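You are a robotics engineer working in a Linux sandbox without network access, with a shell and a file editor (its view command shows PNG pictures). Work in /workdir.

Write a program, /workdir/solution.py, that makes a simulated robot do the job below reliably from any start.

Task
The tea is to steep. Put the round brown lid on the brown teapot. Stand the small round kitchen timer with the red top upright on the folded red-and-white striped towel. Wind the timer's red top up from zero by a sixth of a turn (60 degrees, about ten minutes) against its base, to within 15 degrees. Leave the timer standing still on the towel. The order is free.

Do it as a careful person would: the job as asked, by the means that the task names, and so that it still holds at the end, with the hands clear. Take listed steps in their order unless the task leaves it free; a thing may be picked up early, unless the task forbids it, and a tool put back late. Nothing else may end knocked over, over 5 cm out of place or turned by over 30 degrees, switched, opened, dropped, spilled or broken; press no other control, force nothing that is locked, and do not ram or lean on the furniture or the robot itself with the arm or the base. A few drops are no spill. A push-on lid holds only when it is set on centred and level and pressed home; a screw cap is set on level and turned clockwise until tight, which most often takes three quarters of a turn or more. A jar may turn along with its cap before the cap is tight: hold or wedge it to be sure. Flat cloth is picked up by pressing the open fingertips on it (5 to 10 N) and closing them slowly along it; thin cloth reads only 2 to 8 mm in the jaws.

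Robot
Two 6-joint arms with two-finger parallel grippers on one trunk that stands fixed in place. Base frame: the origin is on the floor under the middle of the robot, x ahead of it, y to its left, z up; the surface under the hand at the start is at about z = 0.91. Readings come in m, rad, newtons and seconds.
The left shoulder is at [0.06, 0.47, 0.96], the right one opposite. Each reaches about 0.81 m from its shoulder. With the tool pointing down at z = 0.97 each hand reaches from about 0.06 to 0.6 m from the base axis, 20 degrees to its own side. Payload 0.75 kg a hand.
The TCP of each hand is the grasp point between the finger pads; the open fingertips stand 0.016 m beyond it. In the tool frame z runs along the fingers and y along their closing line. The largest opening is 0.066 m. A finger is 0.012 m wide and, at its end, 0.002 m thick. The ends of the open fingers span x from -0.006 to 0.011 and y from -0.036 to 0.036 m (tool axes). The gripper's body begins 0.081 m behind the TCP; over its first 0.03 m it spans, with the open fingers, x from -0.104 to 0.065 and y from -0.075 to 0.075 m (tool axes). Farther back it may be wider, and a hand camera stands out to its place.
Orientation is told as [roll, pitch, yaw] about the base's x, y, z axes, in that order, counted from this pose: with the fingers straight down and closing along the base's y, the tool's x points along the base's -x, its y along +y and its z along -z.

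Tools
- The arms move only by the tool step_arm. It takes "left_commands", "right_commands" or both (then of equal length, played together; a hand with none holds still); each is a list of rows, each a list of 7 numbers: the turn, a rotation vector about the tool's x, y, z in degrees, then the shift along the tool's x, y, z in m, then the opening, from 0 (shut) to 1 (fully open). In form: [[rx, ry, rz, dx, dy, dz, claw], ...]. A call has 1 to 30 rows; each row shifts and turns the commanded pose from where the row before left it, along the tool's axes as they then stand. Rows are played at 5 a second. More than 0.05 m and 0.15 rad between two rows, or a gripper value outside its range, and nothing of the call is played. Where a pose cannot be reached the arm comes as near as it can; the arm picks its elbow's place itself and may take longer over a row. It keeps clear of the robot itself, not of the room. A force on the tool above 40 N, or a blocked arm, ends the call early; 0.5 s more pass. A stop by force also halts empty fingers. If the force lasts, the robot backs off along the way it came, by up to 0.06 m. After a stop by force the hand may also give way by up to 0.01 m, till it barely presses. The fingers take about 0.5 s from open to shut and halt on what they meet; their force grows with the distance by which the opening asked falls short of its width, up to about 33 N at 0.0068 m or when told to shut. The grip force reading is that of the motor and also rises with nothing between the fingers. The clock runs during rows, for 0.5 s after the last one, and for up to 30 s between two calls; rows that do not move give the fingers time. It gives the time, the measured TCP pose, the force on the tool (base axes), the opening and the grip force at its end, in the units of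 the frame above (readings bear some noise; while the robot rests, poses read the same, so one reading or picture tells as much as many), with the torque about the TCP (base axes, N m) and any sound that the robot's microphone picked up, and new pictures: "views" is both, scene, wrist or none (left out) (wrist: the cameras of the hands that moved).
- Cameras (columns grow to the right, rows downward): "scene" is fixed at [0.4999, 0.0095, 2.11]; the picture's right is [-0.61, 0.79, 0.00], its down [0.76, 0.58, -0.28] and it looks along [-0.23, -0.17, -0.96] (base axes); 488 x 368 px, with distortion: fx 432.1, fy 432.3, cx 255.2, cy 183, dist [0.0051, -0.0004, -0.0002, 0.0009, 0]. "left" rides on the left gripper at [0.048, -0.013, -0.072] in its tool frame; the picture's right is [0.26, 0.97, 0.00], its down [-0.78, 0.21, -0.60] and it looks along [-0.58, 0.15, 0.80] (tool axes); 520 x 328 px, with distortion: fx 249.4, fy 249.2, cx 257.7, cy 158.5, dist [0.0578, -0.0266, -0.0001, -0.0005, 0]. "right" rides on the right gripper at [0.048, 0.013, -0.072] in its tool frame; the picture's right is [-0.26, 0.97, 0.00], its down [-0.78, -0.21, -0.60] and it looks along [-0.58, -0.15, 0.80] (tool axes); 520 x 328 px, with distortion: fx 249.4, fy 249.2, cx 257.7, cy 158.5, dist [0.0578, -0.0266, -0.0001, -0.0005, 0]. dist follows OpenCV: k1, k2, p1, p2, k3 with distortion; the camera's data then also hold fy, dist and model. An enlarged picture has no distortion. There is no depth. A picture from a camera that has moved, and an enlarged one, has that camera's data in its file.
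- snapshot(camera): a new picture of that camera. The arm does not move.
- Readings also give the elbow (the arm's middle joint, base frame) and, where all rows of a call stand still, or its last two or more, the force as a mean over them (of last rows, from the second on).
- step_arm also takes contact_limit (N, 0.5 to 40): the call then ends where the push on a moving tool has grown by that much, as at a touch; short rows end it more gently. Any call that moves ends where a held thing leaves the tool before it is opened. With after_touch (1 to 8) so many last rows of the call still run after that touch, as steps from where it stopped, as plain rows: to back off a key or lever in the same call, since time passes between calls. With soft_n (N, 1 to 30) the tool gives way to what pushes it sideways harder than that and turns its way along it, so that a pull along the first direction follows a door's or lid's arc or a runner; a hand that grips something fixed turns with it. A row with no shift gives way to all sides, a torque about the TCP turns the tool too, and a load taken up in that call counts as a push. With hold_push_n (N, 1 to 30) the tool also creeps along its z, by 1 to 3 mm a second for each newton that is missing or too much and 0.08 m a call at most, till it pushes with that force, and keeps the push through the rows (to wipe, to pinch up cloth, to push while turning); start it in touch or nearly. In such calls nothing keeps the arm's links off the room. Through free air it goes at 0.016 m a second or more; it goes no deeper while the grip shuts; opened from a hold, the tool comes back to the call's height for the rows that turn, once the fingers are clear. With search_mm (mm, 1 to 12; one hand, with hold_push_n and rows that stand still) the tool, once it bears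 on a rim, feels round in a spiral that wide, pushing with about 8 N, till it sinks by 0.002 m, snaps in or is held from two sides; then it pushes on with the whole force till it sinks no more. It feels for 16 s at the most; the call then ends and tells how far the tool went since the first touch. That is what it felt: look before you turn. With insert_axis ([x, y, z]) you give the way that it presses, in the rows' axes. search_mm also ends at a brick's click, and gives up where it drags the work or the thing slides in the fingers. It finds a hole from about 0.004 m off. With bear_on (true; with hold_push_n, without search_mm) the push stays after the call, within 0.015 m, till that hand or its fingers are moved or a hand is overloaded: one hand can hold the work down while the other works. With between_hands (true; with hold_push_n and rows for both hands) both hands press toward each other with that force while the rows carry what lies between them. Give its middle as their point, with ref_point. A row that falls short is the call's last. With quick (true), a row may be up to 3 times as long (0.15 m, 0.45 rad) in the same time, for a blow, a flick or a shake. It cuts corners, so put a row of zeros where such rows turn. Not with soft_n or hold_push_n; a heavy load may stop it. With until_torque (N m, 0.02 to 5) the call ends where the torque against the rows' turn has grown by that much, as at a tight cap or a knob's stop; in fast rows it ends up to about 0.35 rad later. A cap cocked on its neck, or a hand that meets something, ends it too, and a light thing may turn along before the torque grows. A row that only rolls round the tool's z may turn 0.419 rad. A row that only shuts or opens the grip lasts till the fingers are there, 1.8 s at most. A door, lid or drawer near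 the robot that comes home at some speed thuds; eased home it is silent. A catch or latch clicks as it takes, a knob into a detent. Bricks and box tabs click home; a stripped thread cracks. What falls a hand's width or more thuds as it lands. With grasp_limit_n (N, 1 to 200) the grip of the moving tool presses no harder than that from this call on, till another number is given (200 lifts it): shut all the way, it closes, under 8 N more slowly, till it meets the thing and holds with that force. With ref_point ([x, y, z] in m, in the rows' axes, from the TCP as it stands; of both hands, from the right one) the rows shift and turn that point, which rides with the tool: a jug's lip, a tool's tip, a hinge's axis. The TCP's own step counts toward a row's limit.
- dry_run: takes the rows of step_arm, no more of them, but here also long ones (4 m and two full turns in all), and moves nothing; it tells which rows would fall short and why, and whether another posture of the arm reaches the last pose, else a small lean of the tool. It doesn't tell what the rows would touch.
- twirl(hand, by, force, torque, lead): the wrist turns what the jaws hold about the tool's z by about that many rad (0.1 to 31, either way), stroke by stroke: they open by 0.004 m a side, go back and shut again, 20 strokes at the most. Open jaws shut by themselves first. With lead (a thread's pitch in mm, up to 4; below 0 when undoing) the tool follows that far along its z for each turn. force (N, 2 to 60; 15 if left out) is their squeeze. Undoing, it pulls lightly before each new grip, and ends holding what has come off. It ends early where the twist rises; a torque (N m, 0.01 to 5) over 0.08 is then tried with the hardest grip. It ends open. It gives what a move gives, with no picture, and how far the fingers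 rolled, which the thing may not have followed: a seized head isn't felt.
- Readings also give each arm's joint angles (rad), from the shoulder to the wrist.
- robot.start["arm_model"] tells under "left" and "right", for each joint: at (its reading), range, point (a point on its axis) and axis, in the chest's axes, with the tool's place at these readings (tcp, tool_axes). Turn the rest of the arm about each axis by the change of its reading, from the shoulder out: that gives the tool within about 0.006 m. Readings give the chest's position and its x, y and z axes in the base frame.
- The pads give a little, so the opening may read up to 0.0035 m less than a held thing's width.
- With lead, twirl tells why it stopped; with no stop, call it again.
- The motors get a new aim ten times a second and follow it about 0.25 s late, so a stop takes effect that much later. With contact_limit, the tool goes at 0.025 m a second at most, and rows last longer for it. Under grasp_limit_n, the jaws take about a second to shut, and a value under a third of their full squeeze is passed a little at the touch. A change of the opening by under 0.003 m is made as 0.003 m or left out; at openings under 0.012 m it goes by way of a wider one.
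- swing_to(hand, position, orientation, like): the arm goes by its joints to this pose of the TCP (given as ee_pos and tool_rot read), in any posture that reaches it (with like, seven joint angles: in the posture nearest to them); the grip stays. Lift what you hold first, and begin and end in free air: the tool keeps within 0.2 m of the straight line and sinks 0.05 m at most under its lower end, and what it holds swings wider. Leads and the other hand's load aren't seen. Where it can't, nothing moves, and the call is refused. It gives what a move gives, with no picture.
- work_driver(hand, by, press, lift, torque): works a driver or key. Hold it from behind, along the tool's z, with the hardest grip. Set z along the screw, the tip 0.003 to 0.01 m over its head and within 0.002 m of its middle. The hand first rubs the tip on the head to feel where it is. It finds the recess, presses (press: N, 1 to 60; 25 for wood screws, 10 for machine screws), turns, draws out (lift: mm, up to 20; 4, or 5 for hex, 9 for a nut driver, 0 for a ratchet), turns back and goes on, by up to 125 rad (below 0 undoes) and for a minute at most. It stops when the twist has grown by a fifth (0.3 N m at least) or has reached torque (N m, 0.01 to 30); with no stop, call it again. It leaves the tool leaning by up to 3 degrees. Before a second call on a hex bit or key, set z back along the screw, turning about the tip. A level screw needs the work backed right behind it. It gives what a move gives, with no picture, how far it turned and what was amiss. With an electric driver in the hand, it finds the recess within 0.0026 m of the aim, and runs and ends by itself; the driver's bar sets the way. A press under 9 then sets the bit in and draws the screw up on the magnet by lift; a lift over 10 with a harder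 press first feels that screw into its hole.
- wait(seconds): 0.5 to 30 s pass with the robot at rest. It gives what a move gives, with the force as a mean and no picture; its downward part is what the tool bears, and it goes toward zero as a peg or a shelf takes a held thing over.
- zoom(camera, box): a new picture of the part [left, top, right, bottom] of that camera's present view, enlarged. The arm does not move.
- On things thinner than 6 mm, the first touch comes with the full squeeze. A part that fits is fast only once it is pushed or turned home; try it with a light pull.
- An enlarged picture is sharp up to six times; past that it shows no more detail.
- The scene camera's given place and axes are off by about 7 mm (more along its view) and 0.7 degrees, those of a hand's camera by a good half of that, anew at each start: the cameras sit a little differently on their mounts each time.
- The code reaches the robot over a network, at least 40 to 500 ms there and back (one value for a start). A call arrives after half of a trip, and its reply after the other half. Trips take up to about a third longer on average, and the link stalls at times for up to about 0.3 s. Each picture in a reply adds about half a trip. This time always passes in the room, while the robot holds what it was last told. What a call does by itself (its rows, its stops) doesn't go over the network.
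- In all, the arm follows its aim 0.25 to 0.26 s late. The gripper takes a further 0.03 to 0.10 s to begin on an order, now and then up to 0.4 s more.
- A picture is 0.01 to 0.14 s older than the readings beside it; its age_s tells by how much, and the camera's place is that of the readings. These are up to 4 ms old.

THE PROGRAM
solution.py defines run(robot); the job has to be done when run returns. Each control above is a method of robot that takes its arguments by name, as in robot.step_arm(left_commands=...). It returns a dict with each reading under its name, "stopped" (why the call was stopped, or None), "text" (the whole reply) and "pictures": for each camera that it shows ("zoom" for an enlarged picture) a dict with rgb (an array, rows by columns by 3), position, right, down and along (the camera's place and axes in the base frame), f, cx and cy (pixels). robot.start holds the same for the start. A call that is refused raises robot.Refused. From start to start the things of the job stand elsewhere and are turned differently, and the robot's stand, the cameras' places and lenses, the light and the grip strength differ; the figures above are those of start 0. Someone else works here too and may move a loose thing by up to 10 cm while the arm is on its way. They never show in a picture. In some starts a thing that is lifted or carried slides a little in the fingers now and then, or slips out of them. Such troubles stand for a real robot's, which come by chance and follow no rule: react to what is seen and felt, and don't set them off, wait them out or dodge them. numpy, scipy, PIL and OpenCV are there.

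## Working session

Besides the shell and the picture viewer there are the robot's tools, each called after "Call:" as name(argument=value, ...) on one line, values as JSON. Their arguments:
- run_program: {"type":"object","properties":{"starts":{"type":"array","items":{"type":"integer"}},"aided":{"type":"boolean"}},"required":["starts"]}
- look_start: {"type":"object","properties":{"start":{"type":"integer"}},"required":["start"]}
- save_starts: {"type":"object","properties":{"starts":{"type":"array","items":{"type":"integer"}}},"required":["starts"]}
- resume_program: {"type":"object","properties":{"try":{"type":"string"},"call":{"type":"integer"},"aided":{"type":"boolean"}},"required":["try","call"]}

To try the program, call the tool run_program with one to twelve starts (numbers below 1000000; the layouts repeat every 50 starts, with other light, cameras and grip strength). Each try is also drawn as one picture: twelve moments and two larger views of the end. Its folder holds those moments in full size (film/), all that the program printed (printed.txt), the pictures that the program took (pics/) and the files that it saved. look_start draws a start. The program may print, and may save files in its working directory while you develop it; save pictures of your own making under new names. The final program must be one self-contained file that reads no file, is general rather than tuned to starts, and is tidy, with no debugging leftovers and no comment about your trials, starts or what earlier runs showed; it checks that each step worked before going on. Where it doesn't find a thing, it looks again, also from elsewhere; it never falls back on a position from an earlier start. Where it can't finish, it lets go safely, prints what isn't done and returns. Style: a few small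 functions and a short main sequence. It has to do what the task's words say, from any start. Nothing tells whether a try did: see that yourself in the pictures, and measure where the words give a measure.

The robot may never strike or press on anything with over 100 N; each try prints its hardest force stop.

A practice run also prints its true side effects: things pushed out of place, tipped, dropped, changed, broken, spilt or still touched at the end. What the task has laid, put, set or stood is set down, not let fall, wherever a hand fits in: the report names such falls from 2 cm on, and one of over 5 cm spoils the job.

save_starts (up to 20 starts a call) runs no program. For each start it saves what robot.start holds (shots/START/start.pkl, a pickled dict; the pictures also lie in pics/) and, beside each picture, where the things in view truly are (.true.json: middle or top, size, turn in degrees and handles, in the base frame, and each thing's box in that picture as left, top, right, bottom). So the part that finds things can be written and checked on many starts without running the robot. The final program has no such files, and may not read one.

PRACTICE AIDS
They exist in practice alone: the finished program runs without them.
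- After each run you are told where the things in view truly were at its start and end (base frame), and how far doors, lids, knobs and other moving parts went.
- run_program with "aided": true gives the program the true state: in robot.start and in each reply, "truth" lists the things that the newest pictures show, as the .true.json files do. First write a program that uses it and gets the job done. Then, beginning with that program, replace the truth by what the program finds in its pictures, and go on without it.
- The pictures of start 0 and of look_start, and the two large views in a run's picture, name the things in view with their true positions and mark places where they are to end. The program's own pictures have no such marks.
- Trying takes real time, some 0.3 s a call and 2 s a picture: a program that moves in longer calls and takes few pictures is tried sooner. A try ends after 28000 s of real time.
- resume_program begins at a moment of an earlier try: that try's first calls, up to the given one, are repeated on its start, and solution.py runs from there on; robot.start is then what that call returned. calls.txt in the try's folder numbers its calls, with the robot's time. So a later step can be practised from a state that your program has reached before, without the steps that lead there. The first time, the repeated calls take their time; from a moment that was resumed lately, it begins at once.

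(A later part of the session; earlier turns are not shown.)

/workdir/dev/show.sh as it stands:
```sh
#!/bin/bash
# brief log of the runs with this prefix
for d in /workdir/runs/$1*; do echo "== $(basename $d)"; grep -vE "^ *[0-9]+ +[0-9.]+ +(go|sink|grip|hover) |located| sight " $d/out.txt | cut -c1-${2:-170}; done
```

```bash
cd /workdir && sed -n 312,340p dev/main.py; dev/show.sh 013
```

```text
        for _ in range(4):
            now = miss(joints)
            slope = np.transpose([miss(joints + nudge) - now for nudge in 1e-4 * np.diag(free)]) / 1e-4
            joints = joints - np.linalg.solve(slope.T @ slope + 2e-5 * np.eye(6), slope.T @ now)
        return joints

    def play(self, aims, **options):
        """Send the arm's aim through these poses."""
        rows = []
        for aim in aims:
            step = twist(inv(self.aim) @ aim)
            count = int(max(norm(step[:3]) / 0.145, norm(step[3:]) / 0.048)) + 1
            for left in range(count, 0, -1):
                step = twist(inv(self.aim) @ aim) / left
                self.aim = self.aim @ frame(step[:3], step[3:])
                rows.append([*np.degrees(step[:3]).tolist(), *step[3:].tolist(), self.opening])
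        for first in range(0, len(rows), 30):
            self.read(self.robot.step_arm(**{self.side + "_commands": rows[first:first + 30]}, **options))
            if self.reply["stopped"] or "out of reach" in self.reply["text"]:
                self.aim, self.place[:3] = self.forward(self.joints), self.pose[:3, 3]
                raise Failed(self.reply["stopped"] or "out of reach")

    def follow(self, path, lags):
        """Lead the joints through these true angles, each aimed beyond them by its lag, and note the lags."""
        forth = np.diff([self.joints + self.offsets, *path], axis=0) >= 0
        aims = path - self.offsets + np.where(forth, lags[1], lags[0])
        self.play([self.forward(aim) for aim in aims])
        self.lags = np.where([~forth[-1], forth[-1]], aims[-1] - self.joints, lags)

== 013_start0
 23  30.2 has_moved False 0.0 teapot:[0.62, -0.344, 0.969] yaw90.0 tilt0 
 26  36.8 held lid share 0.425 change [-0.2  0.3 -0.4] [-0.7 -0.5 -0.7] foot [15.8 -0.1 37.6]
 27  36.8 has_moved False 0.0004 teapot:[0.62, -0.344, 0.969] yaw90.0 tilt0 lid-mouth [-1.5  2.4 41. ] tilt 3
 30  40.0 ALIGN believed [ 0.7 -0.9 11.2] lid-mouth [-0.5 -1.9 11. ] tilt 1 lean 0.4247
 36  49.5 covered True 1.0 1.1305 lid-mouth [ 0.5 -2.2  0. ] tilt 0
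 57  80.5 scale [None, None] share 0.875 kitchen timer:[0.271, 0.118, 0.927] yaw86.0 tilt0 dial:58.1
 60  85.9 scale [None, None] share 0.775 kitchen timer:[0.271, 0.118, 0.927] yaw86.0 tilt0 dial:57.5
 63  90.5 scale [None, None] share 0.8 kitchen timer:[0.271, 0.118, 0.927] yaw86.0 tilt0 dial:57.1
 67 101.3 scale [np.float64(-4.2), np.float64(55.2)] share 0.6875 kitchen timer:[0.271, 0.118, 0.927] yaw86.0 tilt0 dial:56.0
 81 122.1 scale [None, None] share 0.9 kitchen timer:[0.272, 0.116, 0.927] yaw83.0 tilt0 dial:57.7
 84 127.6 scale [None, None] share 0.8125 kitchen timer:[0.272, 0.116, 0.927] yaw83.0 tilt0 dial:57.2
 87 132.3 scale [None, None] share 0.8375 kitchen timer:[0.272, 0.116, 0.927] yaw83.0 tilt0 dial:56.7
 91 143.1 scale [np.float64(-7.4), np.float64(54.7)] share 0.675 kitchen timer:[0.272, 0.116, 0.927] yaw83.0 tilt0 dial:55.7
 94 146.0 scale [np.float64(-6.5), np.float64(55.2)] share 0.75 kitchen timer:[0.272, 0.116, 0.927] yaw83.0 tilt0 dial:55.4
108 167.6 scale [None, None] share 0.9125 kitchen timer:[0.274, 0.113, 0.927] yaw81.0 tilt0 dial:57.6
111 173.0 scale [None, None] share 0.8 kitchen timer:[0.274, 0.113, 0.927] yaw81.0 tilt0 dial:57.0
114 177.9 scale [np.float64(-7.8), None] share 0.85 kitchen timer:[0.274, 0.113, 0.927] yaw81.0 tilt0 dial:56.5
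118 189.2 scale [np.float64(-9.3), np.float64(55.5)] share 0.7625 kitchen timer:[0.274, 0.113, 0.927] yaw81.0 tilt0 dial:55.4
132 211.2 FAILED its top does not stay at the angle
142 225.9 scale [None, None] share 0.925 kitchen timer:[0.275, 0.112, 0.927] yaw83.0 tilt0 dial:60.8
145 231.3 scale [None, None] share 0.8125 kitchen timer:[0.275, 0.112, 0.927] yaw83.0 tilt0 dial:60.3
148 236.1 scale [np.float64(-5.9), None] share 0.8375 kitchen timer:[0.275, 0.112, 0.927] yaw83.0 tilt0 dial:59.8
152 247.4 scale [np.float64(-7.3), np.float64(58.8)] share 0.8 kitchen timer:[0.275, 0.112, 0.927] yaw83.0 tilt0 dial:58.7
169 272.3 has_moved False 0.0207 folded tea towel:[0.41, -0.179, 0.918] yaw-141.0 tilt0 
172 278.5 held timer share 0.8375 change [-0.8  0.3 -1.1] [ 0.5  0.9 -0.3] foot [19.3  0.2 48.3]
173 278.5 has_moved False 0.0233 folded tea towel:[0.41, -0.179, 0.918] yaw-141.0 tilt0 
187 296.9 END kitchen timer:[0.433, -0.175, 0.944] yaw49.0 tilt0 dial:53.4 folded tea towel:[0.41, -0.179, 0.918] yaw-141.0 tilt0 lid-mouth [ 0.5 -2.2  0. ] tilt 0
== 013_start10
 21  29.2 has_moved False 0.0 teapot:[0.696, -0.105, 0.969] yaw-89.0 tilt0 
 24  35.4 held lid share 0.5375 change [ 0.3  0.4 -0.1] [-0.7  0.7  1. ] foot [31.8  0.3 27.4]
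 25  35.4 has_moved False 0.0004 teapot:[0.696, -0.105, 0.969] yaw-89.0 tilt0 lid-mouth [-2.7  1.5 33. ] tilt 3
 33  44.1 ALIGN believed [ 0.4 -0.7  5.2] lid-mouth [0.2 4.5 5. ] tilt 5 lean 1.0177
 39  53.1 covered True 0.95 1.0863 lid-mouth [1.8 1.3 0. ] tilt 0
 58  80.4 scale [np.float64(94.5), np.float64(61.7)] share 0.875 kitchen timer:[0.35, 0.196, 0.927] yaw-174.0 tilt0 dial:62.4
 61  84.0 scale [np.float64(95.1), np.float64(61.3)] share 0.9125 kitchen timer:[0.35, 0.196, 0.927] yaw-174.0 tilt0 dial:62.1
 77 105.3 FAILED the timer is not in the fingers
 95 129.3 has_moved False 0.0275 folded tea towel:[0.502, 0.007, 0.918] yaw-9.0 tilt0 
 98 134.3 held timer share 0.65 change [ 0.2  0.2 -0.6] [0.9 0.2 0.6] foot [25.7  0.1 48.3]
 99 134.3 has_moved True 0.0417 folded tea towel:[0.502, 0.007, 0.918] yaw-9.0 tilt0 
 99 134.3 FAILED the place for the timer has moved
103 139.7 held timer share 0.7625 change [ 0.1  0.1 -0.2] [-0.1  0.  -0.3] foot [25.7  0.1 48. ]
124 168.4 has_moved False 0.0283 folded tea towel:[0.502, 0.007, 0.918] yaw-9.0 tilt0 
127 173.5 held timer share 0.625 change [ 0.3  0.  -0.4] [-0.2 -0.2  0.8] foot [26.2  0.1 47.4]
128 173.5 has_moved True 0.0411 folded tea towel:[0.502, 0.007, 0.918] yaw-9.0 tilt0 
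128 173.5 FAILED the place for the timer has moved
132 179.0 held timer share 0.8125 change [-0.2  0.1 -1. ] [-0.3 -0.3  0.2] foot [25.9 -0.1 47.5]
153 207.4 has_moved False 0.0283 folded tea towel:[0.502, 0.007, 0.918] yaw-9.0 tilt0 
156 212.4 held timer share 0.6 change [ 0.3  0.3 -0.7] [1.4 0.5 0.4] foot [26.3  0.  48. ]
157 212.4 has_moved True 0.0428 folded tea towel:[0.502, 0.007, 0.918] yaw-9.0 tilt0 
157 212.4 FAILED the place for the timer has moved
160 217.0 held timer share 0.725 change [-0.2  0.1  0.3] [-0.3 -0.2  0. ] foot [26.  -0.2 48. ]
182 246.4 has_moved False 0.0284 folded tea towel:[0.502, 0.007, 0.918] yaw-9.0 tilt0 
185 251.4 held timer share 0.6125 change [0.4 0.  0.3] [ 0.2  0.1 -0.3] foot [26.3  0.2 48.6]
186 251.4 has_moved True 0.0417 folded tea towel:[0.502, 0.007, 0.918] yaw-9.0 tilt0 
186 251.4 FAILED the place for the timer has moved
190 257.1 held timer share 0.75 change [-0.2  0.2  0.3] [-0.2 -0.3  0.1] foot [26.1 -0.1 48.8]
198 268.1 END kitchen timer:[0.447, 0.186, 0.927] yaw178.0 tilt0 dial:39.9 folded tea towel:[0.502, 0.007, 0.918] yaw-9.0 tilt0 lid-mouth [1.8 1.3 0. ] tilt 0
== 013_start16
 22  27.5 has_moved False 0.0 teapot:[0.67, -0.144, 0.969] yaw90.0 tilt0 
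 25  33.5 held lid share 0.325 change [-1.7  0.4  0. ] [ 1.  -0.8 -1.5] foot [30.8  1.3 28.3]
 26  33.5 has_moved False 0.0 teapot:[0.67, -0.144, 0.969] yaw90.0 tilt0 lid-mouth [-1.9 -3.5 39. ] tilt 4
 30  36.9 ALIGN believed [-0.  -1.  10.6] lid-mouth [-0.5 -3.1 11. ] tilt 3 lean 0.8975
 36  45.7 covered True 1.0 1.1379 lid-mouth [-0.1 -2.2  0. ] tilt 0
 55  70.1 scale [None, None] share 0.8625 kitchen timer:[0.331, 0.17, 0.927] yaw-51.0 tilt0 dial:58.5
 58  75.1 scale [np.float64(-140.5), np.float64(57.3)] share 0.6375 kitchen timer:[0.331, 0.17, 0.927] yaw-51.0 tilt0 dial:58.0
 72  93.0 scale [None, None] share 0.85 kitchen timer:[0.332, 0.168, 0.927] yaw-54.0 tilt0 dial:58.2
 75  97.9 scale [np.float64(-143.5), np.float64(57.0)] share 0.6625 kitchen timer:[0.332, 0.168, 0.927] yaw-54.0 tilt0 dial:57.7
 89 116.1 scale [None, None] share 0.8875 kitchen timer:[0.332, 0.167, 0.927] yaw-55.0 tilt0 dial:59.5
 92 121.1 scale [np.float64(-144.5), np.float64(58.5)] share 0.6625 kitchen timer:[0.332, 0.167, 0.927] yaw-55.0 tilt0 dial:59.0
108 140.2 has_moved False 0.0185 folded tea towel:[0.483, 0.0, 0.918] yaw13.0 tilt0 
111 145.0 held timer share 0.675 change [0.5 1.1 0.6] [ 3.8 -0.4  6.4] foot [24.9 -0.6 55.8]
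112 145.0 has_moved True 0.056 folded tea towel:[0.483, 0.0, 0.918] yaw13.0 tilt0 
112 145.0 FAILED the place for the timer has moved
115 149.2 held timer share 0.625 change [-0.3 -0.5 -0.8] [-0.8  0.2 -0.2] foot [24.1 -0.4 55.6]
137 176.6 has_moved False 0.0195 folded tea towel:[0.483, 0.0, 0.918] yaw13.0 tilt0 
140 181.4 held timer share 0.7125 change [ 0.3  0.2 -0.6] [ 0.9 -0.1  0.3] foot [21.8 -0.2 50. ]
141 181.4 has_moved True 0.053 folded tea towel:[0.483, 0.0, 0.918] yaw13.0 tilt0 
141 181.4 FAILED the place for the timer has moved
145 186.6 held timer share 0.65 change [ 0.  -0.1  0.5] [-0.2  0.  -0.4] foot [21.5 -0.2 49.6]
169 215.5 has_moved False 0.0187 folded tea towel:[0.483, 0.0, 0.918] yaw13.0 tilt0 
172 220.4 held timer share 0.7125 change [0.4 0.3 0.1] [ 0.8 -0.4  1. ] foot [22.6 -0.1 49.9]
173 220.4 has_moved True 0.0552 folded tea towel:[0.483, 0.0, 0.918] yaw13.0 tilt0 
173 220.4 FAILED the place for the timer has moved
177 225.6 held timer share 0.675 change [ 0.4  0.3 -0.4] [0.4 0.  0.5] foot [23.  -0.1 50.5]
198 252.1 has_moved False 0.0198 folded tea towel:[0.483, 0.0, 0.918] yaw13.0 tilt0 
201 256.9 held timer share 0.7125 change [ 1.4  1.7 -0.8] [ 4.2 -0.1  5.3] foot [25.9 -0.4 54.6]
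202 256.9 has_moved True 0.056 folded tea towel:[0.483, 0.0, 0.918] yaw13.0 tilt0 
202 256.9 FAILED the place for the timer has moved
205 261.2 held timer share 0.625 change [-0.2 -0.5 -0.6] [-0.8  0.2 -0.3] foot [25.1 -0.2 54.4]
229 290.3 has_moved False 0.0185 folded tea towel:[0.483, 0.0, 0.918] yaw13.0 tilt0 
232 295.1 held timer share 0.7 change [0.1 0.4 0.2] [1.  0.1 0.3] foot [23.2 -0.4 50.5]
233 295.1 has_moved True 0.0538 folded tea towel:[0.483, 0.0, 0.918] yaw13.0 tilt0 
233 295.1 FAILED the place for the timer has moved
237 300.3 held timer share 0.675 change [ 0.1 -0.3  1.8] [-0.3  0.3 -0.4] foot [22.9 -0.1 50.1]
246 312.2 END kitchen timer:[0.343, 0.156, 0.927] yaw-64.0 tilt0 dial:43.0 folded tea towel:[0.483, 0.0, 0.918] yaw13.0 tilt0 lid-mouth [-0.1 -2.2  0. ] tilt 0
== 013_start21
 20  26.4 has_moved False 0.0002 teapot:[0.62, -0.244, 0.969] yaw90.0 tilt0 
 23  32.8 held lid share 0.3875 change [-0.   0.1 -0.4] [-1.3  0.3 -0.6] foot [15.4 -0.  37.8]
 24  32.8 has_moved False 0.0 teapot:[0.62, -0.244, 0.969] yaw90.0 tilt0 lid-mouth [ 0.  0. 39.] tilt 4
 28  35.7 ALIGN believed [-0.1 -0.8  5.5] lid-mouth [-0.8 -1.9  3. ] tilt 0 lean 0.4407
 34  43.8 covered True 0.9667 1.0303 lid-mouth [1.3 0.6 0. ] tilt 0
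 54  68.3 scale [np.float64(138.6), np.float64(52.3)] share 0.875 kitchen timer:[0.365, 0.244, 0.927] yaw-132.0 tilt0 dial:52.4
 68  83.8 scale [np.float64(137.9), np.float64(59.8)] share 0.825 kitchen timer:[0.366, 0.244, 0.927] yaw-132.0 tilt0 dial:60.0
 84 101.9 has_moved False 0.0286 folded tea towel:[0.402, -0.068, 0.918] yaw155.0 tilt0 
 87 107.3 held timer share 0.7 change [0.4 0.5 0.3] [ 1.   1.  -0.8] foot [24.1  0.  47.6]
 88 107.3 has_moved True 0.0551 folded tea towel:[0.402, -0.068, 0.918] yaw155.0 tilt0 
 88 107.3 FAILED the place for the timer has moved
 92 113.0 held timer share 0.8125 change [-0.2 -0.  -1. ] [-0.4 -0.2  0.2] foot [23.7 -0.2 47.7]
113 137.8 has_moved False 0.0284 folded tea towel:[0.402, -0.068, 0.918] yaw155.0 tilt0 
116 143.0 held timer share 0.75 change [0.5 0.4 0.6] [ 0.9 -0.1 -0.1] foot [25.   0.1 49.2]
117 143.0 has_moved True 0.0563 folded tea towel:[0.402, -0.068, 0.918] yaw155.0 tilt0 
117 143.0 FAILED the place for the timer has moved
121 149.0 held timer share 0.7875 change [-0.1 -0.   0.6] [-0.4 -0.1  0.1] foot [24.6  0.  49.3]
143 175.0 has_moved False 0.0273 folded tea towel:[0.402, -0.068, 0.918] yaw155.0 tilt0 
146 180.3 held timer share 0.7625 change [-0.1  0.6  1.5] [ 0.3  0.8 -0.1] foot [22.5 -0.6 47.2]
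147 180.3 has_moved True 0.0499 folded tea towel:[0.402, -0.068, 0.918] yaw155.0 tilt0 
147 180.3 FAILED the place for the timer has moved
151 185.9 held timer share 0.85 change [ 0.3 -0.  -0.8] [-0.1  0.3 -0.2] foot [22.4 -0.3 47. ]
172 210.7 has_moved False 0.0281 folded tea towel:[0.402, -0.068, 0.918] yaw155.0 tilt0 
175 216.0 held timer share 0.725 change [0.4 0.5 1.5] [-0.1  0.1 -0.4] foot [24.1 -0.1 48.9]
176 216.0 has_moved True 0.0543 folded tea towel:[0.402, -0.068, 0.918] yaw155.0 tilt0 
176 216.0 FAILED the place for the timer has moved
180 221.8 held timer share 0.7875 change [-0.1 -0.  -0.3] [-0.4 -0.1  0.2] foot [23.7 -0.2 49.1]
201 247.0 has_moved False 0.0288 folded tea towel:[0.402, -0.068, 0.918] yaw155.0 tilt0 
204 252.4 held timer share 0.75 change [-0.2  0.4 -1.4] [-1.4  0.8  0. ] foot [23.4 -0.8 48.6]
205 252.4 has_moved True 0.0519 folded tea towel:[0.402, -0.068, 0.918] yaw155.0 tilt0 
205 252.4 FAILED the place for the timer has moved
209 258.3 held timer share 0.7875 change [0.4 0.1 0.3] [ 0.1  0.3 -0.4] foot [23.5 -0.5 48.3]
217 268.0 END kitchen timer:[0.382, 0.237, 0.927] yaw-145.0 tilt0 dial:37.1 folded tea towel:[0.402, -0.068, 0.918] yaw155.0 tilt0 lid-mouth [1.3 0.6 0. ] tilt 0
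== 013_start22
 20  28.7 has_moved False 0.0 teapot:[0.667, -0.056, 0.969] yaw-92.0 tilt0 
 23  35.2 held lid share 0.55 change [-1.9  1.   1.2] [0.4 0.6 1.1] foot [33.3 -0.6 24.4]
 24  35.2 has_moved False 0.0 teapot:[0.667, -0.056, 0.969] yaw-92.0 tilt0 lid-mouth [-3.7  1.3 35. ] tilt 4
 32  42.9 ALIGN believed [-0.1  0.1  6.5] lid-mouth [-2.1  3.8  7. ] tilt 6 lean 1.0842
 38  51.1 covered True 1.0 1.1107 lid-mouth [2.1 1.  0. ] tilt 0
 57  76.5 scale [np.float64(133.9), np.float64(57.2)] share 0.825 kitchen timer:[0.453, 0.17, 0.927] yaw-135.0 tilt0 dial:57.8
 71  92.2 scale [np.float64(134.7), np.float64(61.3)] share 0.85 kitchen timer:[0.455, 0.169, 0.927] yaw-135.0 tilt0 dial:61.3
 87 112.1 has_moved False 0.0106 folded tea towel:[0.462, 0.006, 0.918] yaw95.0 tilt0 
 90 116.7 held timer share 0.7625 change [ 0.3  0.1 -0.8] [0.2 1.5 0.7] foot [21.3  0.  50.6]
 91 116.7 has_moved False 0.0195 folded tea towel:[0.462, 0.006, 0.918] yaw95.0 tilt0 
104 132.6 END kitchen timer:[0.467, 0.006, 0.944] yaw-148.0 tilt0 dial:56.9 folded tea towel:[0.462, 0.006, 0.918] yaw95.0 tilt0 lid-mouth [2.1 1.  0. ] tilt 0
== 013_start7
 14  21.9 FAILED the lid is not where it was
 34  51.6 has_moved False 0.0 teapot:[0.67, -0.294, 0.969] yaw90.0 tilt0 
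 37  58.4 held lid share 0.4375 change [ 0.1 -1.4 -0.9] [-0.7 -1.1  0.1] foot [22.4 -0.1 35.3]
 38  58.4 has_moved False 0.0218 teapot:[0.67, -0.294, 0.969] yaw90.0 tilt0 lid-mouth [-3.2 -0.1 39. ] tilt 4
 42  62.8 ALIGN believed [-0.9  0.2  8.3] lid-mouth [-3.2 -0.1  8. ] tilt 0 lean 0.6071
 48  71.7 covered True 0.9667 1.0708 lid-mouth [0.3 1.  0. ] tilt 0
 68 102.5 scale [None, None] share 0.875 kitchen timer:[0.408, 0.094, 0.927] yaw-12.0 tilt0 dial:60.0
 71 108.0 scale [np.float64(-100.9), np.float64(59.5)] share 0.8375 kitchen timer:[0.408, 0.094, 0.927] yaw-12.0 tilt0 dial:59.5
 88 133.8 has_moved False 0.0095 folded tea towel:[0.468, -0.093, 0.918] yaw-81.0 tilt0 
 89 136.9 STOPPED step_arm stopped in row 4 (right hand): the held thing left the tool; the commanded pose is now the measured one
 89 136.9 FAILED stopped in row 4 (right hand): the held thing left the tool; the commanded pose is now the measured one
 91 140.4 STOPPED step_arm stopped in row 5 (right hand): the force on the tool passed its limit at 40 N (the readings are from after the stop); the commanded pose is now
 91 140.4 FAILED stopped in row 5 (right hand): the force on the tool passed its limit at 40 N (the readings are from after the stop); the commanded pose is now the measu
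107 164.8 has_moved False 0.0127 folded tea towel:[0.468, -0.093, 0.918] yaw-81.0 tilt0 
109 168.2 STOPPED step_arm stopped in row 2 (right hand): the force on the tool passed its limit at 40 N (the readings are from after the stop); the commanded pose is now
109 168.2 FAILED stopped in row 2 (right hand): the force on the tool passed its limit at 40 N (the readings are from after the stop); the commanded pose is now the measu
112 171.8 held timer share 0.85 change [-0.8  0.5 -0.1] [-0.6  1.9 -0. ] foot [25.9  0.3 44.6]
121 184.5 STOPPED step_arm stopped in row 3 (right hand): the force on the tool passed its limit at 40 N (the readings are from after the stop); the commanded pose is now
121 184.5 FAILED stopped in row 3 (right hand): the force on the tool passed its limit at 40 N (the readings are from after the stop); the commanded pose is now the measu
122 186.5 STOPPED step_arm stopped in row 3 (right hand): the force on the tool passed its limit at 40 N (the readings are from after the stop); the commanded pose is now
122 186.5 FAILED stopped in row 3 (right hand): the force on the tool passed its limit at 40 N (the readings are from after the stop); the commanded pose is now the measu
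123 188.2 STOPPED step_arm stopped in row 2 (right hand): the force on the tool passed its limit at 40 N (the readings are from after the stop); the commanded pose is now
123 188.2 FAILED stopped in row 2 (right hand): the force on the tool passed its limit at 40 N (the readings are from after the stop); the commanded pose is now the measu
123 188.2 END kitchen timer:[0.405, 0.099, 0.927] yaw-14.0 tilt0 dial:50.2 folded tea towel:[0.468, -0.093, 0.918] yaw-81.0 tilt0 lid-mouth [0.3 1.  0. ] tilt 0
```

```bash
cd /workdir && cat runs/013_start7/out.txt | cut -c1-200
```

```text
  3   3.2 located lid [ 0.4845 -0.2821  0.91  ]
  3   3.2 located teapot [ 0.663  -0.3059  0.91  ]
  4   6.6   go r [0.405 -0.317 1.080 0.100 0.000 0.000] miss [-0.9 2.0 -0.8] [-0.1 0.3 -0.2] lag [-0 1 -16 1 -10 -4] q [0.42 -0.00 1.51 0.00 1.54 0.00] F [-14 -8 -8] gap 0.066
  5   7.6 sight r lid [1.] raw [ 0.4866 -0.2729  0.9049] -> [ 0.4893 -0.2658  0.9099] [-0.  0.] offs [-0.  -0.3 -0.2  0.8 -0.6  0.1] teapot lid:[0.492, -0.267, 0.93] yaw84.0 tilt0
  6   9.6   go r [0.416 -0.293 1.001 0.500 0.300 0.000] miss [-1.4 1.9 2.8] [0.1 0.4 0.1] lag [-1 -31 12 4 -26 -4] q [0.47 -0.14 2.01 -0.02 0.80 0.30] F [14 6 2] gap 0.066
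  7  10.6 sight r lid [0.95] raw [ 0.4932 -0.2674  0.9088] -> [ 0.4962 -0.2679  0.9095] [-0.   0.1] offs [-0.  -0.2 -0.2  0.6 -1.3  2.2] teapot lid:[0.492, -0.267, 0.93] yaw84.0 tilt0
  8  13.3   go r [0.595 -0.324 1.115 0.400 0.000 0.000] miss [-3.2 2.9 -2.5] [-0.1 0.6 0.2] lag [-9 13 -40 3 9 -12] q [0.27 0.49 0.75 -0.01 1.54 -0.03] F [-27 -7 -15] gap 0.066
  9  14.4 sight r teapot [0.89] raw [ 0.6708 -0.2909  0.9108] -> [ 0.6739 -0.2897  0.9102] [0.5 0.2] offs [-0.   0.  -0.3  0.6 -1.6  2.2] teapot:[0.67, -0.294, 0.969] yaw90.0 tilt0
 10  15.9   go r [0.632 -0.302 1.104 0.550 0.000 0.000] miss [-1.4 2.0 -2.8] [-0.3 0.8 -0.1] lag [2 -2 6 -0 -19 -3] q [0.29 0.54 0.75 -0.01 1.35 -0.04] F [0 -1 5] gap 0.066
 11  16.9 sight r teapot [0.9] raw [ 0.6734 -0.2891  0.9107] -> [ 0.6748 -0.2887  0.9104] [0.2 0. ] offs [-0.   0.1 -0.3  0.6 -1.7  2. ] teapot:[0.67, -0.294, 0.969] yaw90.0 tilt0
 12  19.0   go r [0.496 -0.268 1.111 0.400 0.000 0.050] miss [-2.2 2.1 -2.8] [-0.1 0.3 -0.0] lag [-1 -29 -12 4 11 -6] q [0.43 0.15 1.27 0.01 1.36 -0.09] F [18 8 8] gap 0.066
 13  20.9   go r [0.455 -0.289 0.985 0.605 0.000 0.050] miss [-2.6 -1.8 3.5] [0.1 0.2 0.0] lag [1 -24 5 3 -22 -1] q [0.41 -0.07 2.02 0.06 0.63 -0.15] F [16 8 2] gap 0.066
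 14  21.9 FAILED the lid is not where it was
 15  24.0   go r [0.455 -0.289 1.130 0.605 0.000 0.050] miss [-0.6 2.5 -0.8] [-0.1 0.5 -0.4] lag [-3 -1 -11 1 -3 2] q [0.42 -0.12 1.60 0.03 1.10 -0.11] F [-14 -5 -11] gap 0.066
 17  26.0 located lid [ 0.4899 -0.3759  0.91  ]
 17  26.0 located teapot [ 0.6631 -0.3063  0.91  ]
 18  28.9   go r [0.405 -0.394 1.080 0.100 0.000 0.000] miss [0.8 0.2 0.2] [-0.1 0.3 -0.0] lag [5 -5 -6 1 -14 -2] q [0.21 -0.08 1.60 -0.01 1.56 -0.04] F [-14 -4 -9] gap 0.066
 19  29.9 sight r lid [1.] raw [ 0.5033 -0.3605  0.9103] -> [ 0.5023 -0.3608  0.9102] [-0.4 -0.1] offs [-0.   0.1 -0.3  0.6 -1.6  2.1] teapot lid:[0.498, -0.361, 0.93] yaw84.0 tilt0
 20  32.1   go r [0.425 -0.372 1.001 0.500 0.300 0.000] miss [1.4 0.2 2.8] [-0.3 -0.2 0.0] lag [6 -34 11 -3 -9 8] q [0.26 -0.21 2.08 -0.01 0.80 0.26] F [15 3 4] gap 0.066
 21  33.1 sight r lid [0.94] raw [ 0.5033 -0.3598  0.9089] -> [ 0.5038 -0.3594  0.9092] [-0.2 -0.1] offs [-0.   0.2 -0.4  0.7 -1.6  2. ] teapot lid:[0.498, -0.361, 0.93] yaw84.0 tilt0
 22  35.9   go r [0.595 -0.325 1.115 0.400 0.000 0.000] miss [-1.2 1.0 -6.4] [-0.0 0.4 0.1] lag [2 14 -57 3 29 -7] q [0.27 0.48 0.77 -0.01 1.53 -0.03] F [-26 -8 -15] gap 0.066
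 23  36.9 sight r teapot [0.82] raw [ 0.6755 -0.2888  0.91  ] -> [ 0.6753 -0.288   0.91  ] [-0.1  0.3] offs [-0.   0.2 -0.4  0.7 -1.6  2. ] teapot:[0.67, -0.294, 0.969] yaw90.0 tilt0
 24  38.4   go r [0.633 -0.301 1.103 0.550 0.000 0.000] miss [-0.9 2.5 -9.7] [-0.2 1.2 -0.1] lag [1 -1 -16 1 -4 -4] q [0.29 0.55 0.75 -0.01 1.35 -0.04] F [-9 -3 -0] gap 0.066
 25  39.4 sight r teapot [0.89] raw [ 0.6745 -0.2882  0.9107] -> [ 0.6754 -0.2882  0.9105] [ 0.2 -0. ] offs [-0.   0.2 -0.5  0.7 -1.7  2. ] teapot:[0.67, -0.294, 0.969] yaw90.0 tilt0
 26  41.6   go r [0.504 -0.359 1.111 0.400 0.000 0.054] miss [0.7 0.7 -5.0] [-0.1 0.2 -0.0] lag [-5 -38 -8 1 17 -2] q [0.23 0.08 1.38 0.02 1.33 -0.10] F [18 6 6] gap 0.066
 27  43.5   go r [0.459 -0.373 0.985 0.610 0.000 0.054] miss [-2.3 0.7 0.9] [0.1 0.2 0.0] lag [-8 -28 1 13 -14 -15] q [0.22 -0.14 2.11 0.06 0.60 -0.15] F [16 5 2] gap 0.066
 28  44.5 sight r lid [0.94] raw [ 0.5049 -0.3592  0.9101] -> [ 0.5047 -0.3593  0.9101] [-0.2 -0.1] offs [-0.   0.2 -0.4  0.7 -1.6  2. ] teapot lid:[0.498, -0.361, 0.93] yaw84.0 tilt0
 29  46.0   go r [0.503 -0.360 0.993 0.610 0.000 0.054] miss [-2.6 1.8 -2.2] [0.1 0.4 -0.1] lag [-2 5 -24 6 6 -7] q [0.23 -0.00 1.93 0.05 0.64 -0.14] F [-14 -4 -4] gap 0.066
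 30  47.5   sink r [0.502 -0.360 0.969 0.610 0.000 0.054] miss [-1.7 -0.1 -5.7] [0.1 0.6 0.1] lag [-4 -1 -6 4 1 -5] q [0.23 0.03 1.97 0.06 0.58 -0.15] F [2 1 7] gap 0.066
 31  48.5   sink r [0.504 -0.360 0.964 0.610 0.000 0.054] miss [0.5 -0.4 1.1] [0.2 0.4 0.1] lag [-5 -2 2 12 -9 -14] q [0.23 0.04 1.98 0.06 0.56 -0.15] F [2 0 7] gap 0.066
 32  49.8   sink r [0.504 -0.360 0.953 0.610 0.000 0.054] miss [0.4 -0.4 0.5] [-0.2 0.0 0.0] lag [-1 -2 3 -3 -10 2] q [0.22 0.06 2.00 0.09 0.51 -0.18] F [3 1 7] gap 0.066
 33  51.6   grip r [0.504 -0.360 0.953 0.610 0.000 0.054] miss [-0.1 -0.5 -0.8] [-0.0 -0.1 -0.2] lag [-1 -2 -1 1 -3 2] q [0.22 0.06 2.00 0.08 0.51 -0.18] F [2 -0 7] gap 0.0186
 34  51.6 has_moved False 0.0 teapot:[0.67, -0.294, 0.969] yaw90.0 tilt0 
 35  55.1   go r [0.504 -0.361 1.107 0.612 0.000 0.054] miss [-1.1 -0.9 -3.7] [0.0 0.5 -0.1] lag [-2 -36 -22 -2 5 7] q [0.22 -0.06 1.62 0.04 1.02 -0.13] F [-0 1 -10] gap 0.0186
 36  57.4   go r [0.671 -0.291 1.106 0.692 0.000 0.000] miss [-0.6 0.6 -3.9] [-0.1 0.8 -0.2] lag [4 -4 -13 -5 -4 7] q [0.29 0.63 0.63 -0.01 1.23 -0.04] F [-31 -9 -16] gap 0.0186
 37  58.4 held lid share 0.4375 change [ 0.1 -1.4 -0.9] [-0.7 -1.1  0.1] foot [22.4 -0.1 35.3]
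 37  58.4   hover r [0.671 -0.291 1.106 0.692 0.000 0.000] miss [-0.1 -0.5 40.2] [-0.1 0.9 -0.2] lag [4 -9 -7 -5 -8 7] q [0.29 0.64 0.63 -0.01 1.24 -0.04] F [-31 -9 -16] gap 0.0186
 38  58.4 has_moved False 0.0218 teapot:[0.67, -0.294, 0.969] yaw90.0 tilt0 lid-mouth [-3.2 -0.1 39. ] tilt 4
 39  60.5   sink r [0.672 -0.288 1.083 0.625 0.000 0.000] miss [-0.2 1.0 -2.9] [0.2 -1.0 0.3] lag [1 -1 -10 -2 5 1] q [0.29 0.65 0.64 -0.02 1.24 -0.03] F [5 1 7] gap 0.0186
 40  61.7   sink r [0.673 -0.291 1.069 0.607 0.000 0.000] miss [-1.2 -1.6 -4.9] [-0.1 -0.2 -0.1] lag [-1 -7 -9 1 -4 -0] q [0.28 0.67 0.64 -0.01 1.25 -0.04] F [-8 -1 -2] gap 0.0186
 41  62.8   sink r [0.673 -0.289 1.070 0.607 0.000 0.000] miss [-0.9 0.2 -4.7] [0.3 -0.2 0.1] lag [-0 -8 -7 2 -14 -1] q [0.29 0.68 0.64 -0.02 1.25 -0.03] F [-27 -9 -11] gap 0.0186
 42  62.8 ALIGN believed [-0.9  0.2  8.3] lid-mouth [-3.2 -0.1  8. ] tilt 0 lean 0.6071
 43  64.7   sink r [0.676 -0.288 1.062 0.588 0.000 0.000] miss [2.1 0.0 8.3] [0.1 -1.4 0.1] lag [-1 6 -15 3 6 -3] q [0.29 0.68 0.66 -0.01 1.22 -0.03] F [19 6 16] gap 0.0186
 45  68.4   go r [0.652 -0.295 1.123 0.653 0.000 0.000] miss [-0.1 -2.1 -15.0] [0.1 1.8 0.5] lag [-1 -42 -23 3 8 -3] q [0.28 0.59 0.66 -0.01 1.30 -0.03] F [15 5 0] gap 0.066
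 46  69.4   go r [0.652 -0.295 1.130 0.673 0.000 0.000] miss [1.9 2.0 -8.9] [-0.2 0.7 -0.2] lag [1 -42 -29 1 3 -2] q [0.29 0.58 0.65 -0.01 1.28 -0.04] F [13 3 1] gap 0.066
 48  71.7 covered True 0.9667 1.0708 lid-mouth [0.3 1.  0. ] tilt 0
 49  71.7 located timer [0.4019 0.0801 0.91  ]
 50  76.4   go l [0.345 0.145 1.125 0.100 0.000 0.000] miss [-1.5 0.8 -1.5] [0.1 0.6 -0.1] lag [7 2 -19 1 0 4] q [0.85 0.22 1.07 0.00 1.76 -0.00] F [-12 14 -13] gap 0.066
 51  77.5 sight l timer [1.] raw [0.4088 0.0926 0.914 ] -> [0.41   0.0902 0.9101] [ 0. -0.] offs [ 0.   0.4  0.2  0.1 -0.6  0. ] kitchen timer:[0.408, 0.094, 0.927] yaw-11.0 tilt0 dial:0.0
 52  79.4   go l [0.363 0.153 1.046 0.500 0.300 0.000] miss [-0.4 -1.4 -0.7] [0.2 0.3 -0.2] lag [-7 -37 5 3 -10 -9] q [0.81 -0.05 1.75 -0.00 0.95 -0.29] F [10 -12 3] gap 0.066
 53  80.5 sight l timer [1.] raw [0.4076 0.0902 0.912 ] -> [0.406  0.0925 0.9108] [0.3 0. ] offs [ 0.   0.3  0.2  0.  -0.1 -1.5] kitchen timer:[0.408, 0.094, 0.927] yaw-11.0 tilt0 dial:0.0
 54  83.0   go l [0.381 0.101 1.014 0.200 0.000 0.541] miss [0.7 -1.9 -3.0] [-0.1 0.3 0.4] lag [0 -5 -13 2 6 6] q [0.90 0.34 1.27 -0.11 1.36 0.62] F [-12 15 -6] gap 0.066
 55  84.0 sight l timer [0.96] raw [0.4058 0.0906 0.9086] -> [0.4054 0.0925 0.9094] [0.1 0.4] offs [ 0.   0.2  0.2 -0.1  0.2 -1.6] kitchen timer:[0.408, 0.094, 0.927] yaw-11.0 tilt0 dial:0.0
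 56  85.3   go l [0.407 0.092 1.004 0.200 0.000 0.541] miss [-1.5 0.3 -4.0] [-0.1 0.4 -0.0] lag [-2 2 -27 -1 11 -3] q [0.87 0.43 1.17 -0.11 1.37 0.62] F [-13 16 -6] gap 0.066
 57  86.6   sink l [0.406 0.092 0.983 0.200 0.000 0.541] miss [-0.1 -0.7 -2.7] [-0.3 0.3 -0.2] lag [2 -2 2 -1 -5 -2] q [0.87 0.44 1.21 -0.11 1.32 0.64] F [2 -2 6] gap 0.066
 58  88.0   sink l [0.407 0.092 0.971 0.200 0.000 0.541] miss [-0.6 0.1 -3.1] [-0.3 0.4 0.0] lag [-2 -6 -1 0 -4 -5] q [0.87 0.44 1.25 -0.11 1.28 0.64] F [3 -4 6] gap 0.066
 59  89.1   sink l [0.407 0.092 0.966 0.200 0.000 0.541] miss [-0.0 -0.1 2.1] [-0.1 0.1 0.1] lag [-3 -5 4 -1 -11 1] q [0.87 0.44 1.26 -0.11 1.26 0.64] F [1 -2 6] gap 0.066
 60  90.1   sink l [0.407 0.092 0.963 0.200 0.000 0.541] miss [-0.2 -0.1 -1.1] [-0.1 0.1 0.2] lag [-3 -6 2 -1 -9 3] q [0.87 0.44 1.27 -0.11 1.25 0.64] F [-0 -1 6] gap 0.066
 61  91.8   grip l [0.407 0.092 0.963 0.200 0.000 0.541] miss [0.3 0.3 -0.5] [-0.1 -0.0 0.0] lag [-3 -6 0 1 -5 -1] q [0.87 0.44 1.28 -0.12 1.25 0.64] F [6 -8 12] gap 0.0606
 62  92.8   go l [0.407 0.092 0.957 0.200 0.000 0.541] miss [0.7 0.5 5.6] [0.1 -0.4 0.2] lag [-0 -1 11 3 -8 4] q [0.87 0.44 1.28 -0.12 1.24 0.64] F [9 -11 17] gap 0.0606
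 63  95.5   go l [0.406 0.091 0.957 0.200 0.000 -0.541] miss [-0.4 0.7 5.3] [-0.7 -0.6 -0.3] lag [-0 9 -5 5 8 -7] q [0.79 0.43 1.30 0.11 1.22 -0.58] F [-10 9 4] gap 0.0606
 65  99.6   go l [0.404 0.099 1.026 0.200 0.000 -0.541] miss [-0.8 1.0 -6.4] [0.4 0.6 0.1] lag [-2 -41 -26 -3 10 8] q [0.78 0.41 1.14 0.11 1.43 -0.57] F [0 -1 -8] gap 0.066
 66 101.5   go l [0.356 0.168 1.096 0.000 0.000 0.000] miss [0.4 -2.3 -2.6] [-0.4 0.3 0.1] lag [-13 -38 -19 4 9 -2] q [0.81 0.24 1.13 -0.01 1.76 0.03] F [1 -2 -7] gap 0.066
 68 102.5 scale [None, None] share 0.875 kitchen timer:[0.408, 0.094, 0.927] yaw-12.0 tilt0 dial:60.0
 69 107.0   go l [0.344 0.022 1.093 0.195 -1.939 0.000] miss [0.5 -3.1 -3.4] [-0.6 -0.0 0.4] lag [-1 -6 -11 -0 1 5] q [1.01 0.58 0.62 0.01 1.75 1.97] F [-14 22 -15] gap 0.066
 71 108.0 scale [np.float64(-100.9), np.float64(59.5)] share 0.8375 kitchen timer:[0.408, 0.094, 0.927] yaw-12.0 tilt0 dial:59.5
 72 109.9   go l [0.344 0.022 1.130 0.315 -1.939 0.000] miss [2.1 -2.7 -9.8] [-1.2 -0.4 0.3] lag [-1 -53 4 2 -11 -3] q [1.01 0.52 0.63 0.00 1.69 1.97] F [11 -20 9] gap 0.066
 74 112.3 located timer [0.4015 0.0804 0.91  ]
 74 112.3 located towel [ 0.462 -0.101  0.927]
 75 117.5   go r [0.342 -0.015 1.108 0.270 0.000 0.000] miss [-0.1 0.9 -5.6] [-0.2 0.6 0.1] lag [3 3 -35 0 15 0] q [1.02 0.53 0.68 -0.01 1.71 -0.03] F [-15 -25 -18] gap 0.066
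 76 118.5 sight r timer [1.] raw [0.4119 0.0916 0.9099] -> [0.4128 0.0931 0.9099] [0.6 1. ] offs [ 0.   0.2 -0.4  0.7 -1.8  2. ] kitchen timer:[0.408, 0.094, 0.927] yaw-12.0 tilt0 dial:58.4
 77 120.4   go r [0.365 0.031 1.046 0.500 0.300 0.000] miss [-1.9 0.4 -14.6] [0.3 1.9 -0.1] lag [5 -12 -11 -4 -9 10] q [1.02 0.49 1.03 -0.01 1.18 0.26] F [9 14 7] gap 0.066
 78 121.4 sight r timer [1.] raw [0.4114 0.0926 0.9097] -> [0.4121 0.094  0.9098] [0.8 1. ] offs [ 0.   0.2 -0.4  0.7 -1.9  1.9] kitchen timer:[0.408, 0.094, 0.927] yaw-12.0 tilt0 dial:58.1
 79 123.5   go r [0.411 0.092 1.053 0.680 0.000 0.000] miss [-1.5 -3.1 -6.3] [0.0 1.2 0.4] lag [2 -5 -15 -0 -7 -3] q [1.01 0.73 0.63 -0.01 1.16 -0.03] F [-19 -28 -11] gap 0.066
 80 125.0   go r [0.389 0.057 1.001 0.530 0.000 0.000] miss [-0.0 -1.8 -10.5] [-0.0 0.9 -0.0] lag [-0 -48 -2 1 -2 2] q [1.01 0.62 0.97 -0.01 1.08 -0.04] F [17 28 5] gap 0.066
 81 126.0 sight r timer [1.] raw [0.4127 0.0924 0.9094] -> [0.4135 0.0936 0.9094] [0.8 1.2] offs [ 0.   0.2 -0.3  0.7 -2.   1.9] kitchen timer:[0.408, 0.094, 0.927] yaw-12.0 tilt0 dial:57.7
 82 127.6   go r [0.413 0.092 1.004 0.590 0.000 0.000] miss [-2.6 -1.8 -7.4] [0.0 1.1 0.1] lag [-1 3 -35 1 6 4] q [1.01 0.79 0.66 -0.01 1.16 -0.04] F [-19 -28 -9] gap 0.066
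 83 128.8   sink r [0.413 0.092 0.972 0.530 0.000 0.000] miss [-0.7 -0.5 -14.1] [-0.1 -0.7 0.1] lag [5 -15 -1 -5 -7 3] q [1.01 0.83 0.66 -0.01 1.15 -0.03] F [-16 -25 -5] gap 0.066
 84 129.9   sink r [0.413 0.093 0.972 0.530 0.000 0.000] miss [-0.3 0.2 -1.8] [0.2 -0.9 0.0] lag [4 -14 -3 -0 -7 1] q [1.01 0.83 0.67 -0.02 1.14 -0.03] F [0 -1 3] gap 0.066
 85 131.1   sink r [0.413 0.094 0.966 0.530 0.000 0.000] miss [0.6 0.8 2.3] [0.1 -0.8 0.1] lag [-2 -6 -13 3 5 -7] q [1.01 0.83 0.68 -0.01 1.13 -0.03] F [-14 -21 -5] gap 0.066
 86 132.2   sink r [0.412 0.093 0.964 0.530 0.000 0.000] miss [0.1 1.1 0.3] [0.0 -0.5 -0.4] lag [-4 -6 -12 4 6 -2] q [1.01 0.83 0.67 -0.01 1.13 -0.04] F [-12 -17 -3] gap 0.066
 87 133.8   grip r [0.412 0.093 0.964 0.530 0.000 0.000] miss [-1.2 -0.1 -2.0] [-0.1 0.1 -0.4] lag [-3 -8 -12 1 -1 0] q [1.01 0.84 0.67 -0.01 1.14 -0.04] F [-6 -7 1] gap 0.0609
 88 133.8 has_moved False 0.0095 folded tea towel:[0.468, -0.093, 0.918] yaw-81.0 tilt0 
 89 136.9 STOPPED step_arm stopped in row 4 (right hand): the held thing left the tool; the commanded pose is now the measured one
 89 136.9 FAILED stopped in row 4 (right hand): the held thing left the tool; the commanded pose is now the measured one
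 91 140.4 STOPPED step_arm stopped in row 5 (right hand): the force on the tool passed its limit at 40 N (the readings are from after the stop); the commanded pose is now the measured one
 91 140.4 FAILED stopped in row 5 (right hand): the force on the tool passed its limit at 40 N (the readings are from after the stop); the commanded pose is now the measured one
 92 141.8   go r [0.406 0.081 1.130 0.815 0.000 0.000] miss [2.1 -1.0 -3.7] [-0.1 -0.0 0.0] lag [-1 -41 1 -2 3 1] q [1.01 0.61 0.64 -0.01 1.11 -0.04] F [19 30 13] gap 0.066
 94 144.7 located timer [0.3981 0.083  0.91  ]
 94 144.7 located towel [ 0.462 -0.101  0.927]
 95 149.8   go r [0.339 -0.013 1.108 0.270 0.000 0.000] miss [-1.3 1.0 -5.2] [-0.1 0.5 0.1] lag [3 13 -51 1 23 0] q [1.02 0.52 0.69 -0.01 1.71 -0.03] F [-14 -26 -17] gap 0.066
 96 150.8 sight r timer [1.] raw [0.4089 0.0954 0.9102] -> [0.4098 0.0968 0.9102] [0.7 1.1] offs [ 0.   0.2 -0.3  0.7 -2.1  1.9] kitchen timer:[0.404, 0.097, 0.927] yaw-12.0 tilt0 dial:55.4
 97 152.7   go r [0.362 0.035 1.046 0.500 0.300 0.000] miss [-0.1 0.9 -8.5] [0.0 0.9 -0.0] lag [4 -7 -5 -2 -3 5] q [1.03 0.49 1.01 -0.01 1.19 0.26] F [1 2 6] gap 0.066
 98 153.7 sight r timer [1.] raw [0.4095 0.0959 0.9102] -> [0.4103 0.0971 0.9102] [0.6 1. ] offs [ 0.   0.2 -0.3  0.7 -2.2  1.9] kitchen timer:[0.404, 0.097, 0.927] yaw-12.0 tilt0 dial:55.1
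 99 155.5   go r [0.409 0.095 1.053 0.690 0.000 0.000] miss [-1.1 -2.7 -8.8] [-0.0 0.8 0.2] lag [1 6 -46 -2 8 0] q [1.01 0.72 0.67 -0.01 1.12 -0.04] F [-17 -26 -9] gap 0.066
100 156.9   go r [0.387 0.060 1.001 0.540 0.000 0.000] miss [0.6 -2.8 -13.3] [0.0 0.9 0.1] lag [1 -52 -6 0 4 1] q [1.01 0.62 0.98 -0.01 1.06 -0.04] F [16 28 5] gap 0.066
101 158.0 sight r timer [1.] raw [0.4096 0.0965 0.9093] -> [0.4101 0.0976 0.9093] [0.5 1. ] offs [ 0.   0.2 -0.2  0.7 -2.3  1.9] kitchen timer:[0.404, 0.097, 0.927] yaw-12.0 tilt0 dial:54.7
102 159.6   go r [0.409 0.096 1.004 0.595 0.000 0.000] miss [-1.2 -0.7 -8.5] [-0.1 0.9 0.2] lag [6 -3 -29 0 8 3] q [1.02 0.80 0.64 -0.01 1.16 -0.03] F [-18 -31 -9] gap 0.066
103 160.8   sink r [0.408 0.097 0.981 0.540 0.000 0.000] miss [-0.3 1.1 -4.9] [-0.1 -1.3 -0.0] lag [5 -5 -5 -5 0 -1] q [1.02 0.82 0.65 -0.01 1.15 -0.04] F [5 6 8] gap 0.066
104 161.9   sink r [0.411 0.096 0.974 0.540 0.000 0.000] miss [0.2 -1.7 -0.1] [0.1 -0.7 -0.4] lag [-2 -7 -3 -1 -1 1] q [1.02 0.83 0.65 -0.01 1.15 -0.04] F [-1 -1 5] gap 0.066
105 163.1   sink r [0.408 0.098 0.964 0.540 0.000 0.000] miss [0.3 1.7 -0.2] [0.1 -0.1 0.0] lag [2 -7 -3 1 1 3] q [1.02 0.84 0.66 -0.01 1.14 -0.03] F [-5 -9 0] gap 0.066
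106 164.8   grip r [0.408 0.098 0.964 0.540 0.000 0.000] miss [0.5 0.0 -2.4] [0.1 0.1 0.0] lag [2 -12 -1 1 2 3] q [1.02 0.85 0.66 -0.01 1.14 -0.03] F [13 18 12] gap 0.0609
107 164.8 has_moved False 0.0127 folded tea towel:[0.468, -0.093, 0.918] yaw-81.0 tilt0 
108 167.0   go r [0.406 0.095 1.024 0.619 0.000 0.000] miss [0.5 -3.0 -20.7] [-0.1 1.9 0.4] lag [2 -61 -23 -4 7 5] q [1.01 0.79 0.64 -0.01 1.17 -0.04] F [1 3 -11] gap 0.0609
109 168.2 STOPPED step_arm stopped in row 2 (right hand): the force on the tool passed its limit at 40 N (the readings are from after the stop); the commanded pose is now the measured one
109 168.2 FAILED stopped in row 2 (right hand): the force on the tool passed its limit at 40 N (the readings are from after the stop); the commanded pose is now the measured one
110 169.3   go r [0.411 0.084 1.011 0.564 0.000 0.000] miss [2.3 1.3 4.7] [-0.1 -0.5 -0.1] lag [3 -9 18 -5 -7 5] q [1.01 0.79 0.60 -0.01 1.22 -0.04] F [-20 -31 -13] gap 0.0609
111 170.8   go r [0.407 0.095 1.011 0.599 0.000 0.000] miss [0.5 -0.8 7.4] [-0.0 -0.5 -0.1] lag [6 -37 29 -5 -21 7] q [1.02 0.79 0.61 -0.01 1.19 -0.04] F [13 20 4] gap 0.0609
112 171.8 held timer share 0.85 change [-0.8  0.5 -0.1] [-0.6  1.9 -0. ] foot [25.9  0.3 44.6]
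112 171.8   hover r [0.407 0.095 1.011 0.599 0.000 0.000] miss [1.6 1.1 57.5] [-0.0 -0.6 -0.1] lag [6 -36 28 -5 -19 7] q [1.02 0.78 0.61 -0.01 1.18 -0.04] F [14 23 6] gap 0.0609
113 173.9   sink r [0.411 0.095 0.985 0.594 0.000 0.000] miss [1.5 -1.9 -1.8] [-0.3 0.5 -0.2] lag [0 -3 32 -2 -16 2] q [1.01 0.79 0.70 -0.01 1.11 -0.04] F [1 1 3] gap 0.0609
114 174.9   sink r [0.407 0.092 0.980 0.594 0.000 0.000] miss [-4.4 0.7 -7.0] [0.0 2.1 -0.1] lag [5 -4 27 -6 -10 12] q [1.02 0.79 0.70 -0.01 1.13 -0.04] F [-12 -20 -6] gap 0.0609
115 176.2   sink r [0.408 0.095 0.980 0.594 0.000 0.000] miss [-0.2 1.1 -6.8] [-0.1 1.1 -0.1] lag [-2 -6 25 0 -17 2] q [1.02 0.79 0.71 -0.01 1.11 -0.04] F [7 14 6] gap 0.0609
116 177.2   sink r [0.411 0.094 0.972 0.576 0.000 0.000] miss [-0.2 -1.6 -2.8] [-0.1 0.2 -0.0] lag [1 -6 16 -6 -9 11] q [1.01 0.79 0.73 -0.01 1.08 -0.04] F [9 15 5] gap 0.0609
117 178.3   sink r [0.409 0.095 0.972 0.576 0.000 0.000] miss [-0.2 -0.0 -2.8] [0.2 0.2 0.2] lag [4 -6 16 -4 -11 7] q [1.02 0.79 0.73 -0.02 1.08 -0.03] F [-9 -17 -5] gap 0.0609
118 179.7   sink r [0.409 0.097 0.963 0.556 0.000 0.000] miss [2.1 1.1 9.0] [-0.1 -1.1 -0.0] lag [-0 9 10 -2 1 4] q [1.02 0.80 0.75 -0.01 1.05 -0.04] F [4 8 7] gap 0.0609
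120 183.2   go r [0.398 0.079 1.027 0.556 0.000 0.000] miss [0.8 0.7 6.7] [-0.1 -0.3 0.1] lag [3 -43 20 1 -15 1] q [1.02 0.73 0.64 -0.01 1.25 -0.03] F [0 -2 -10] gap 0.066
121 184.5 STOPPED step_arm stopped in row 3 (right hand): the force on the tool passed its limit at 40 N (the readings are from after the stop); the commanded pose is now the measured one
121 184.5 FAILED stopped in row 3 (right hand): the force on the tool passed its limit at 40 N (the readings are from after the stop); the commanded pose is now the measured one
122 186.5 STOPPED step_arm stopped in row 3 (right hand): the force on the tool passed its limit at 40 N (the readings are from after the stop); the commanded pose is now the measured one
122 186.5 FAILED stopped in row 3 (right hand): the force on the tool passed its limit at 40 N (the readings are from after the stop); the commanded pose is now the measured one
123 188.2 STOPPED step_arm stopped in row 2 (right hand): the force on the tool passed its limit at 40 N (the readings are from after the stop); the commanded pose is now the measured one
123 188.2 FAILED stopped in row 2 (right hand): the force on the tool passed its limit at 40 N (the readings are from after the stop); the commanded pose is now the measured one
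123 188.2 END kitchen timer:[0.405, 0.099, 0.927] yaw-14.0 tilt0 dial:50.2 folded tea towel:[0.468, -0.093, 0.918] yaw-81.0 tilt0 lid-mouth [0.3 1.  0. ] tilt 0
```

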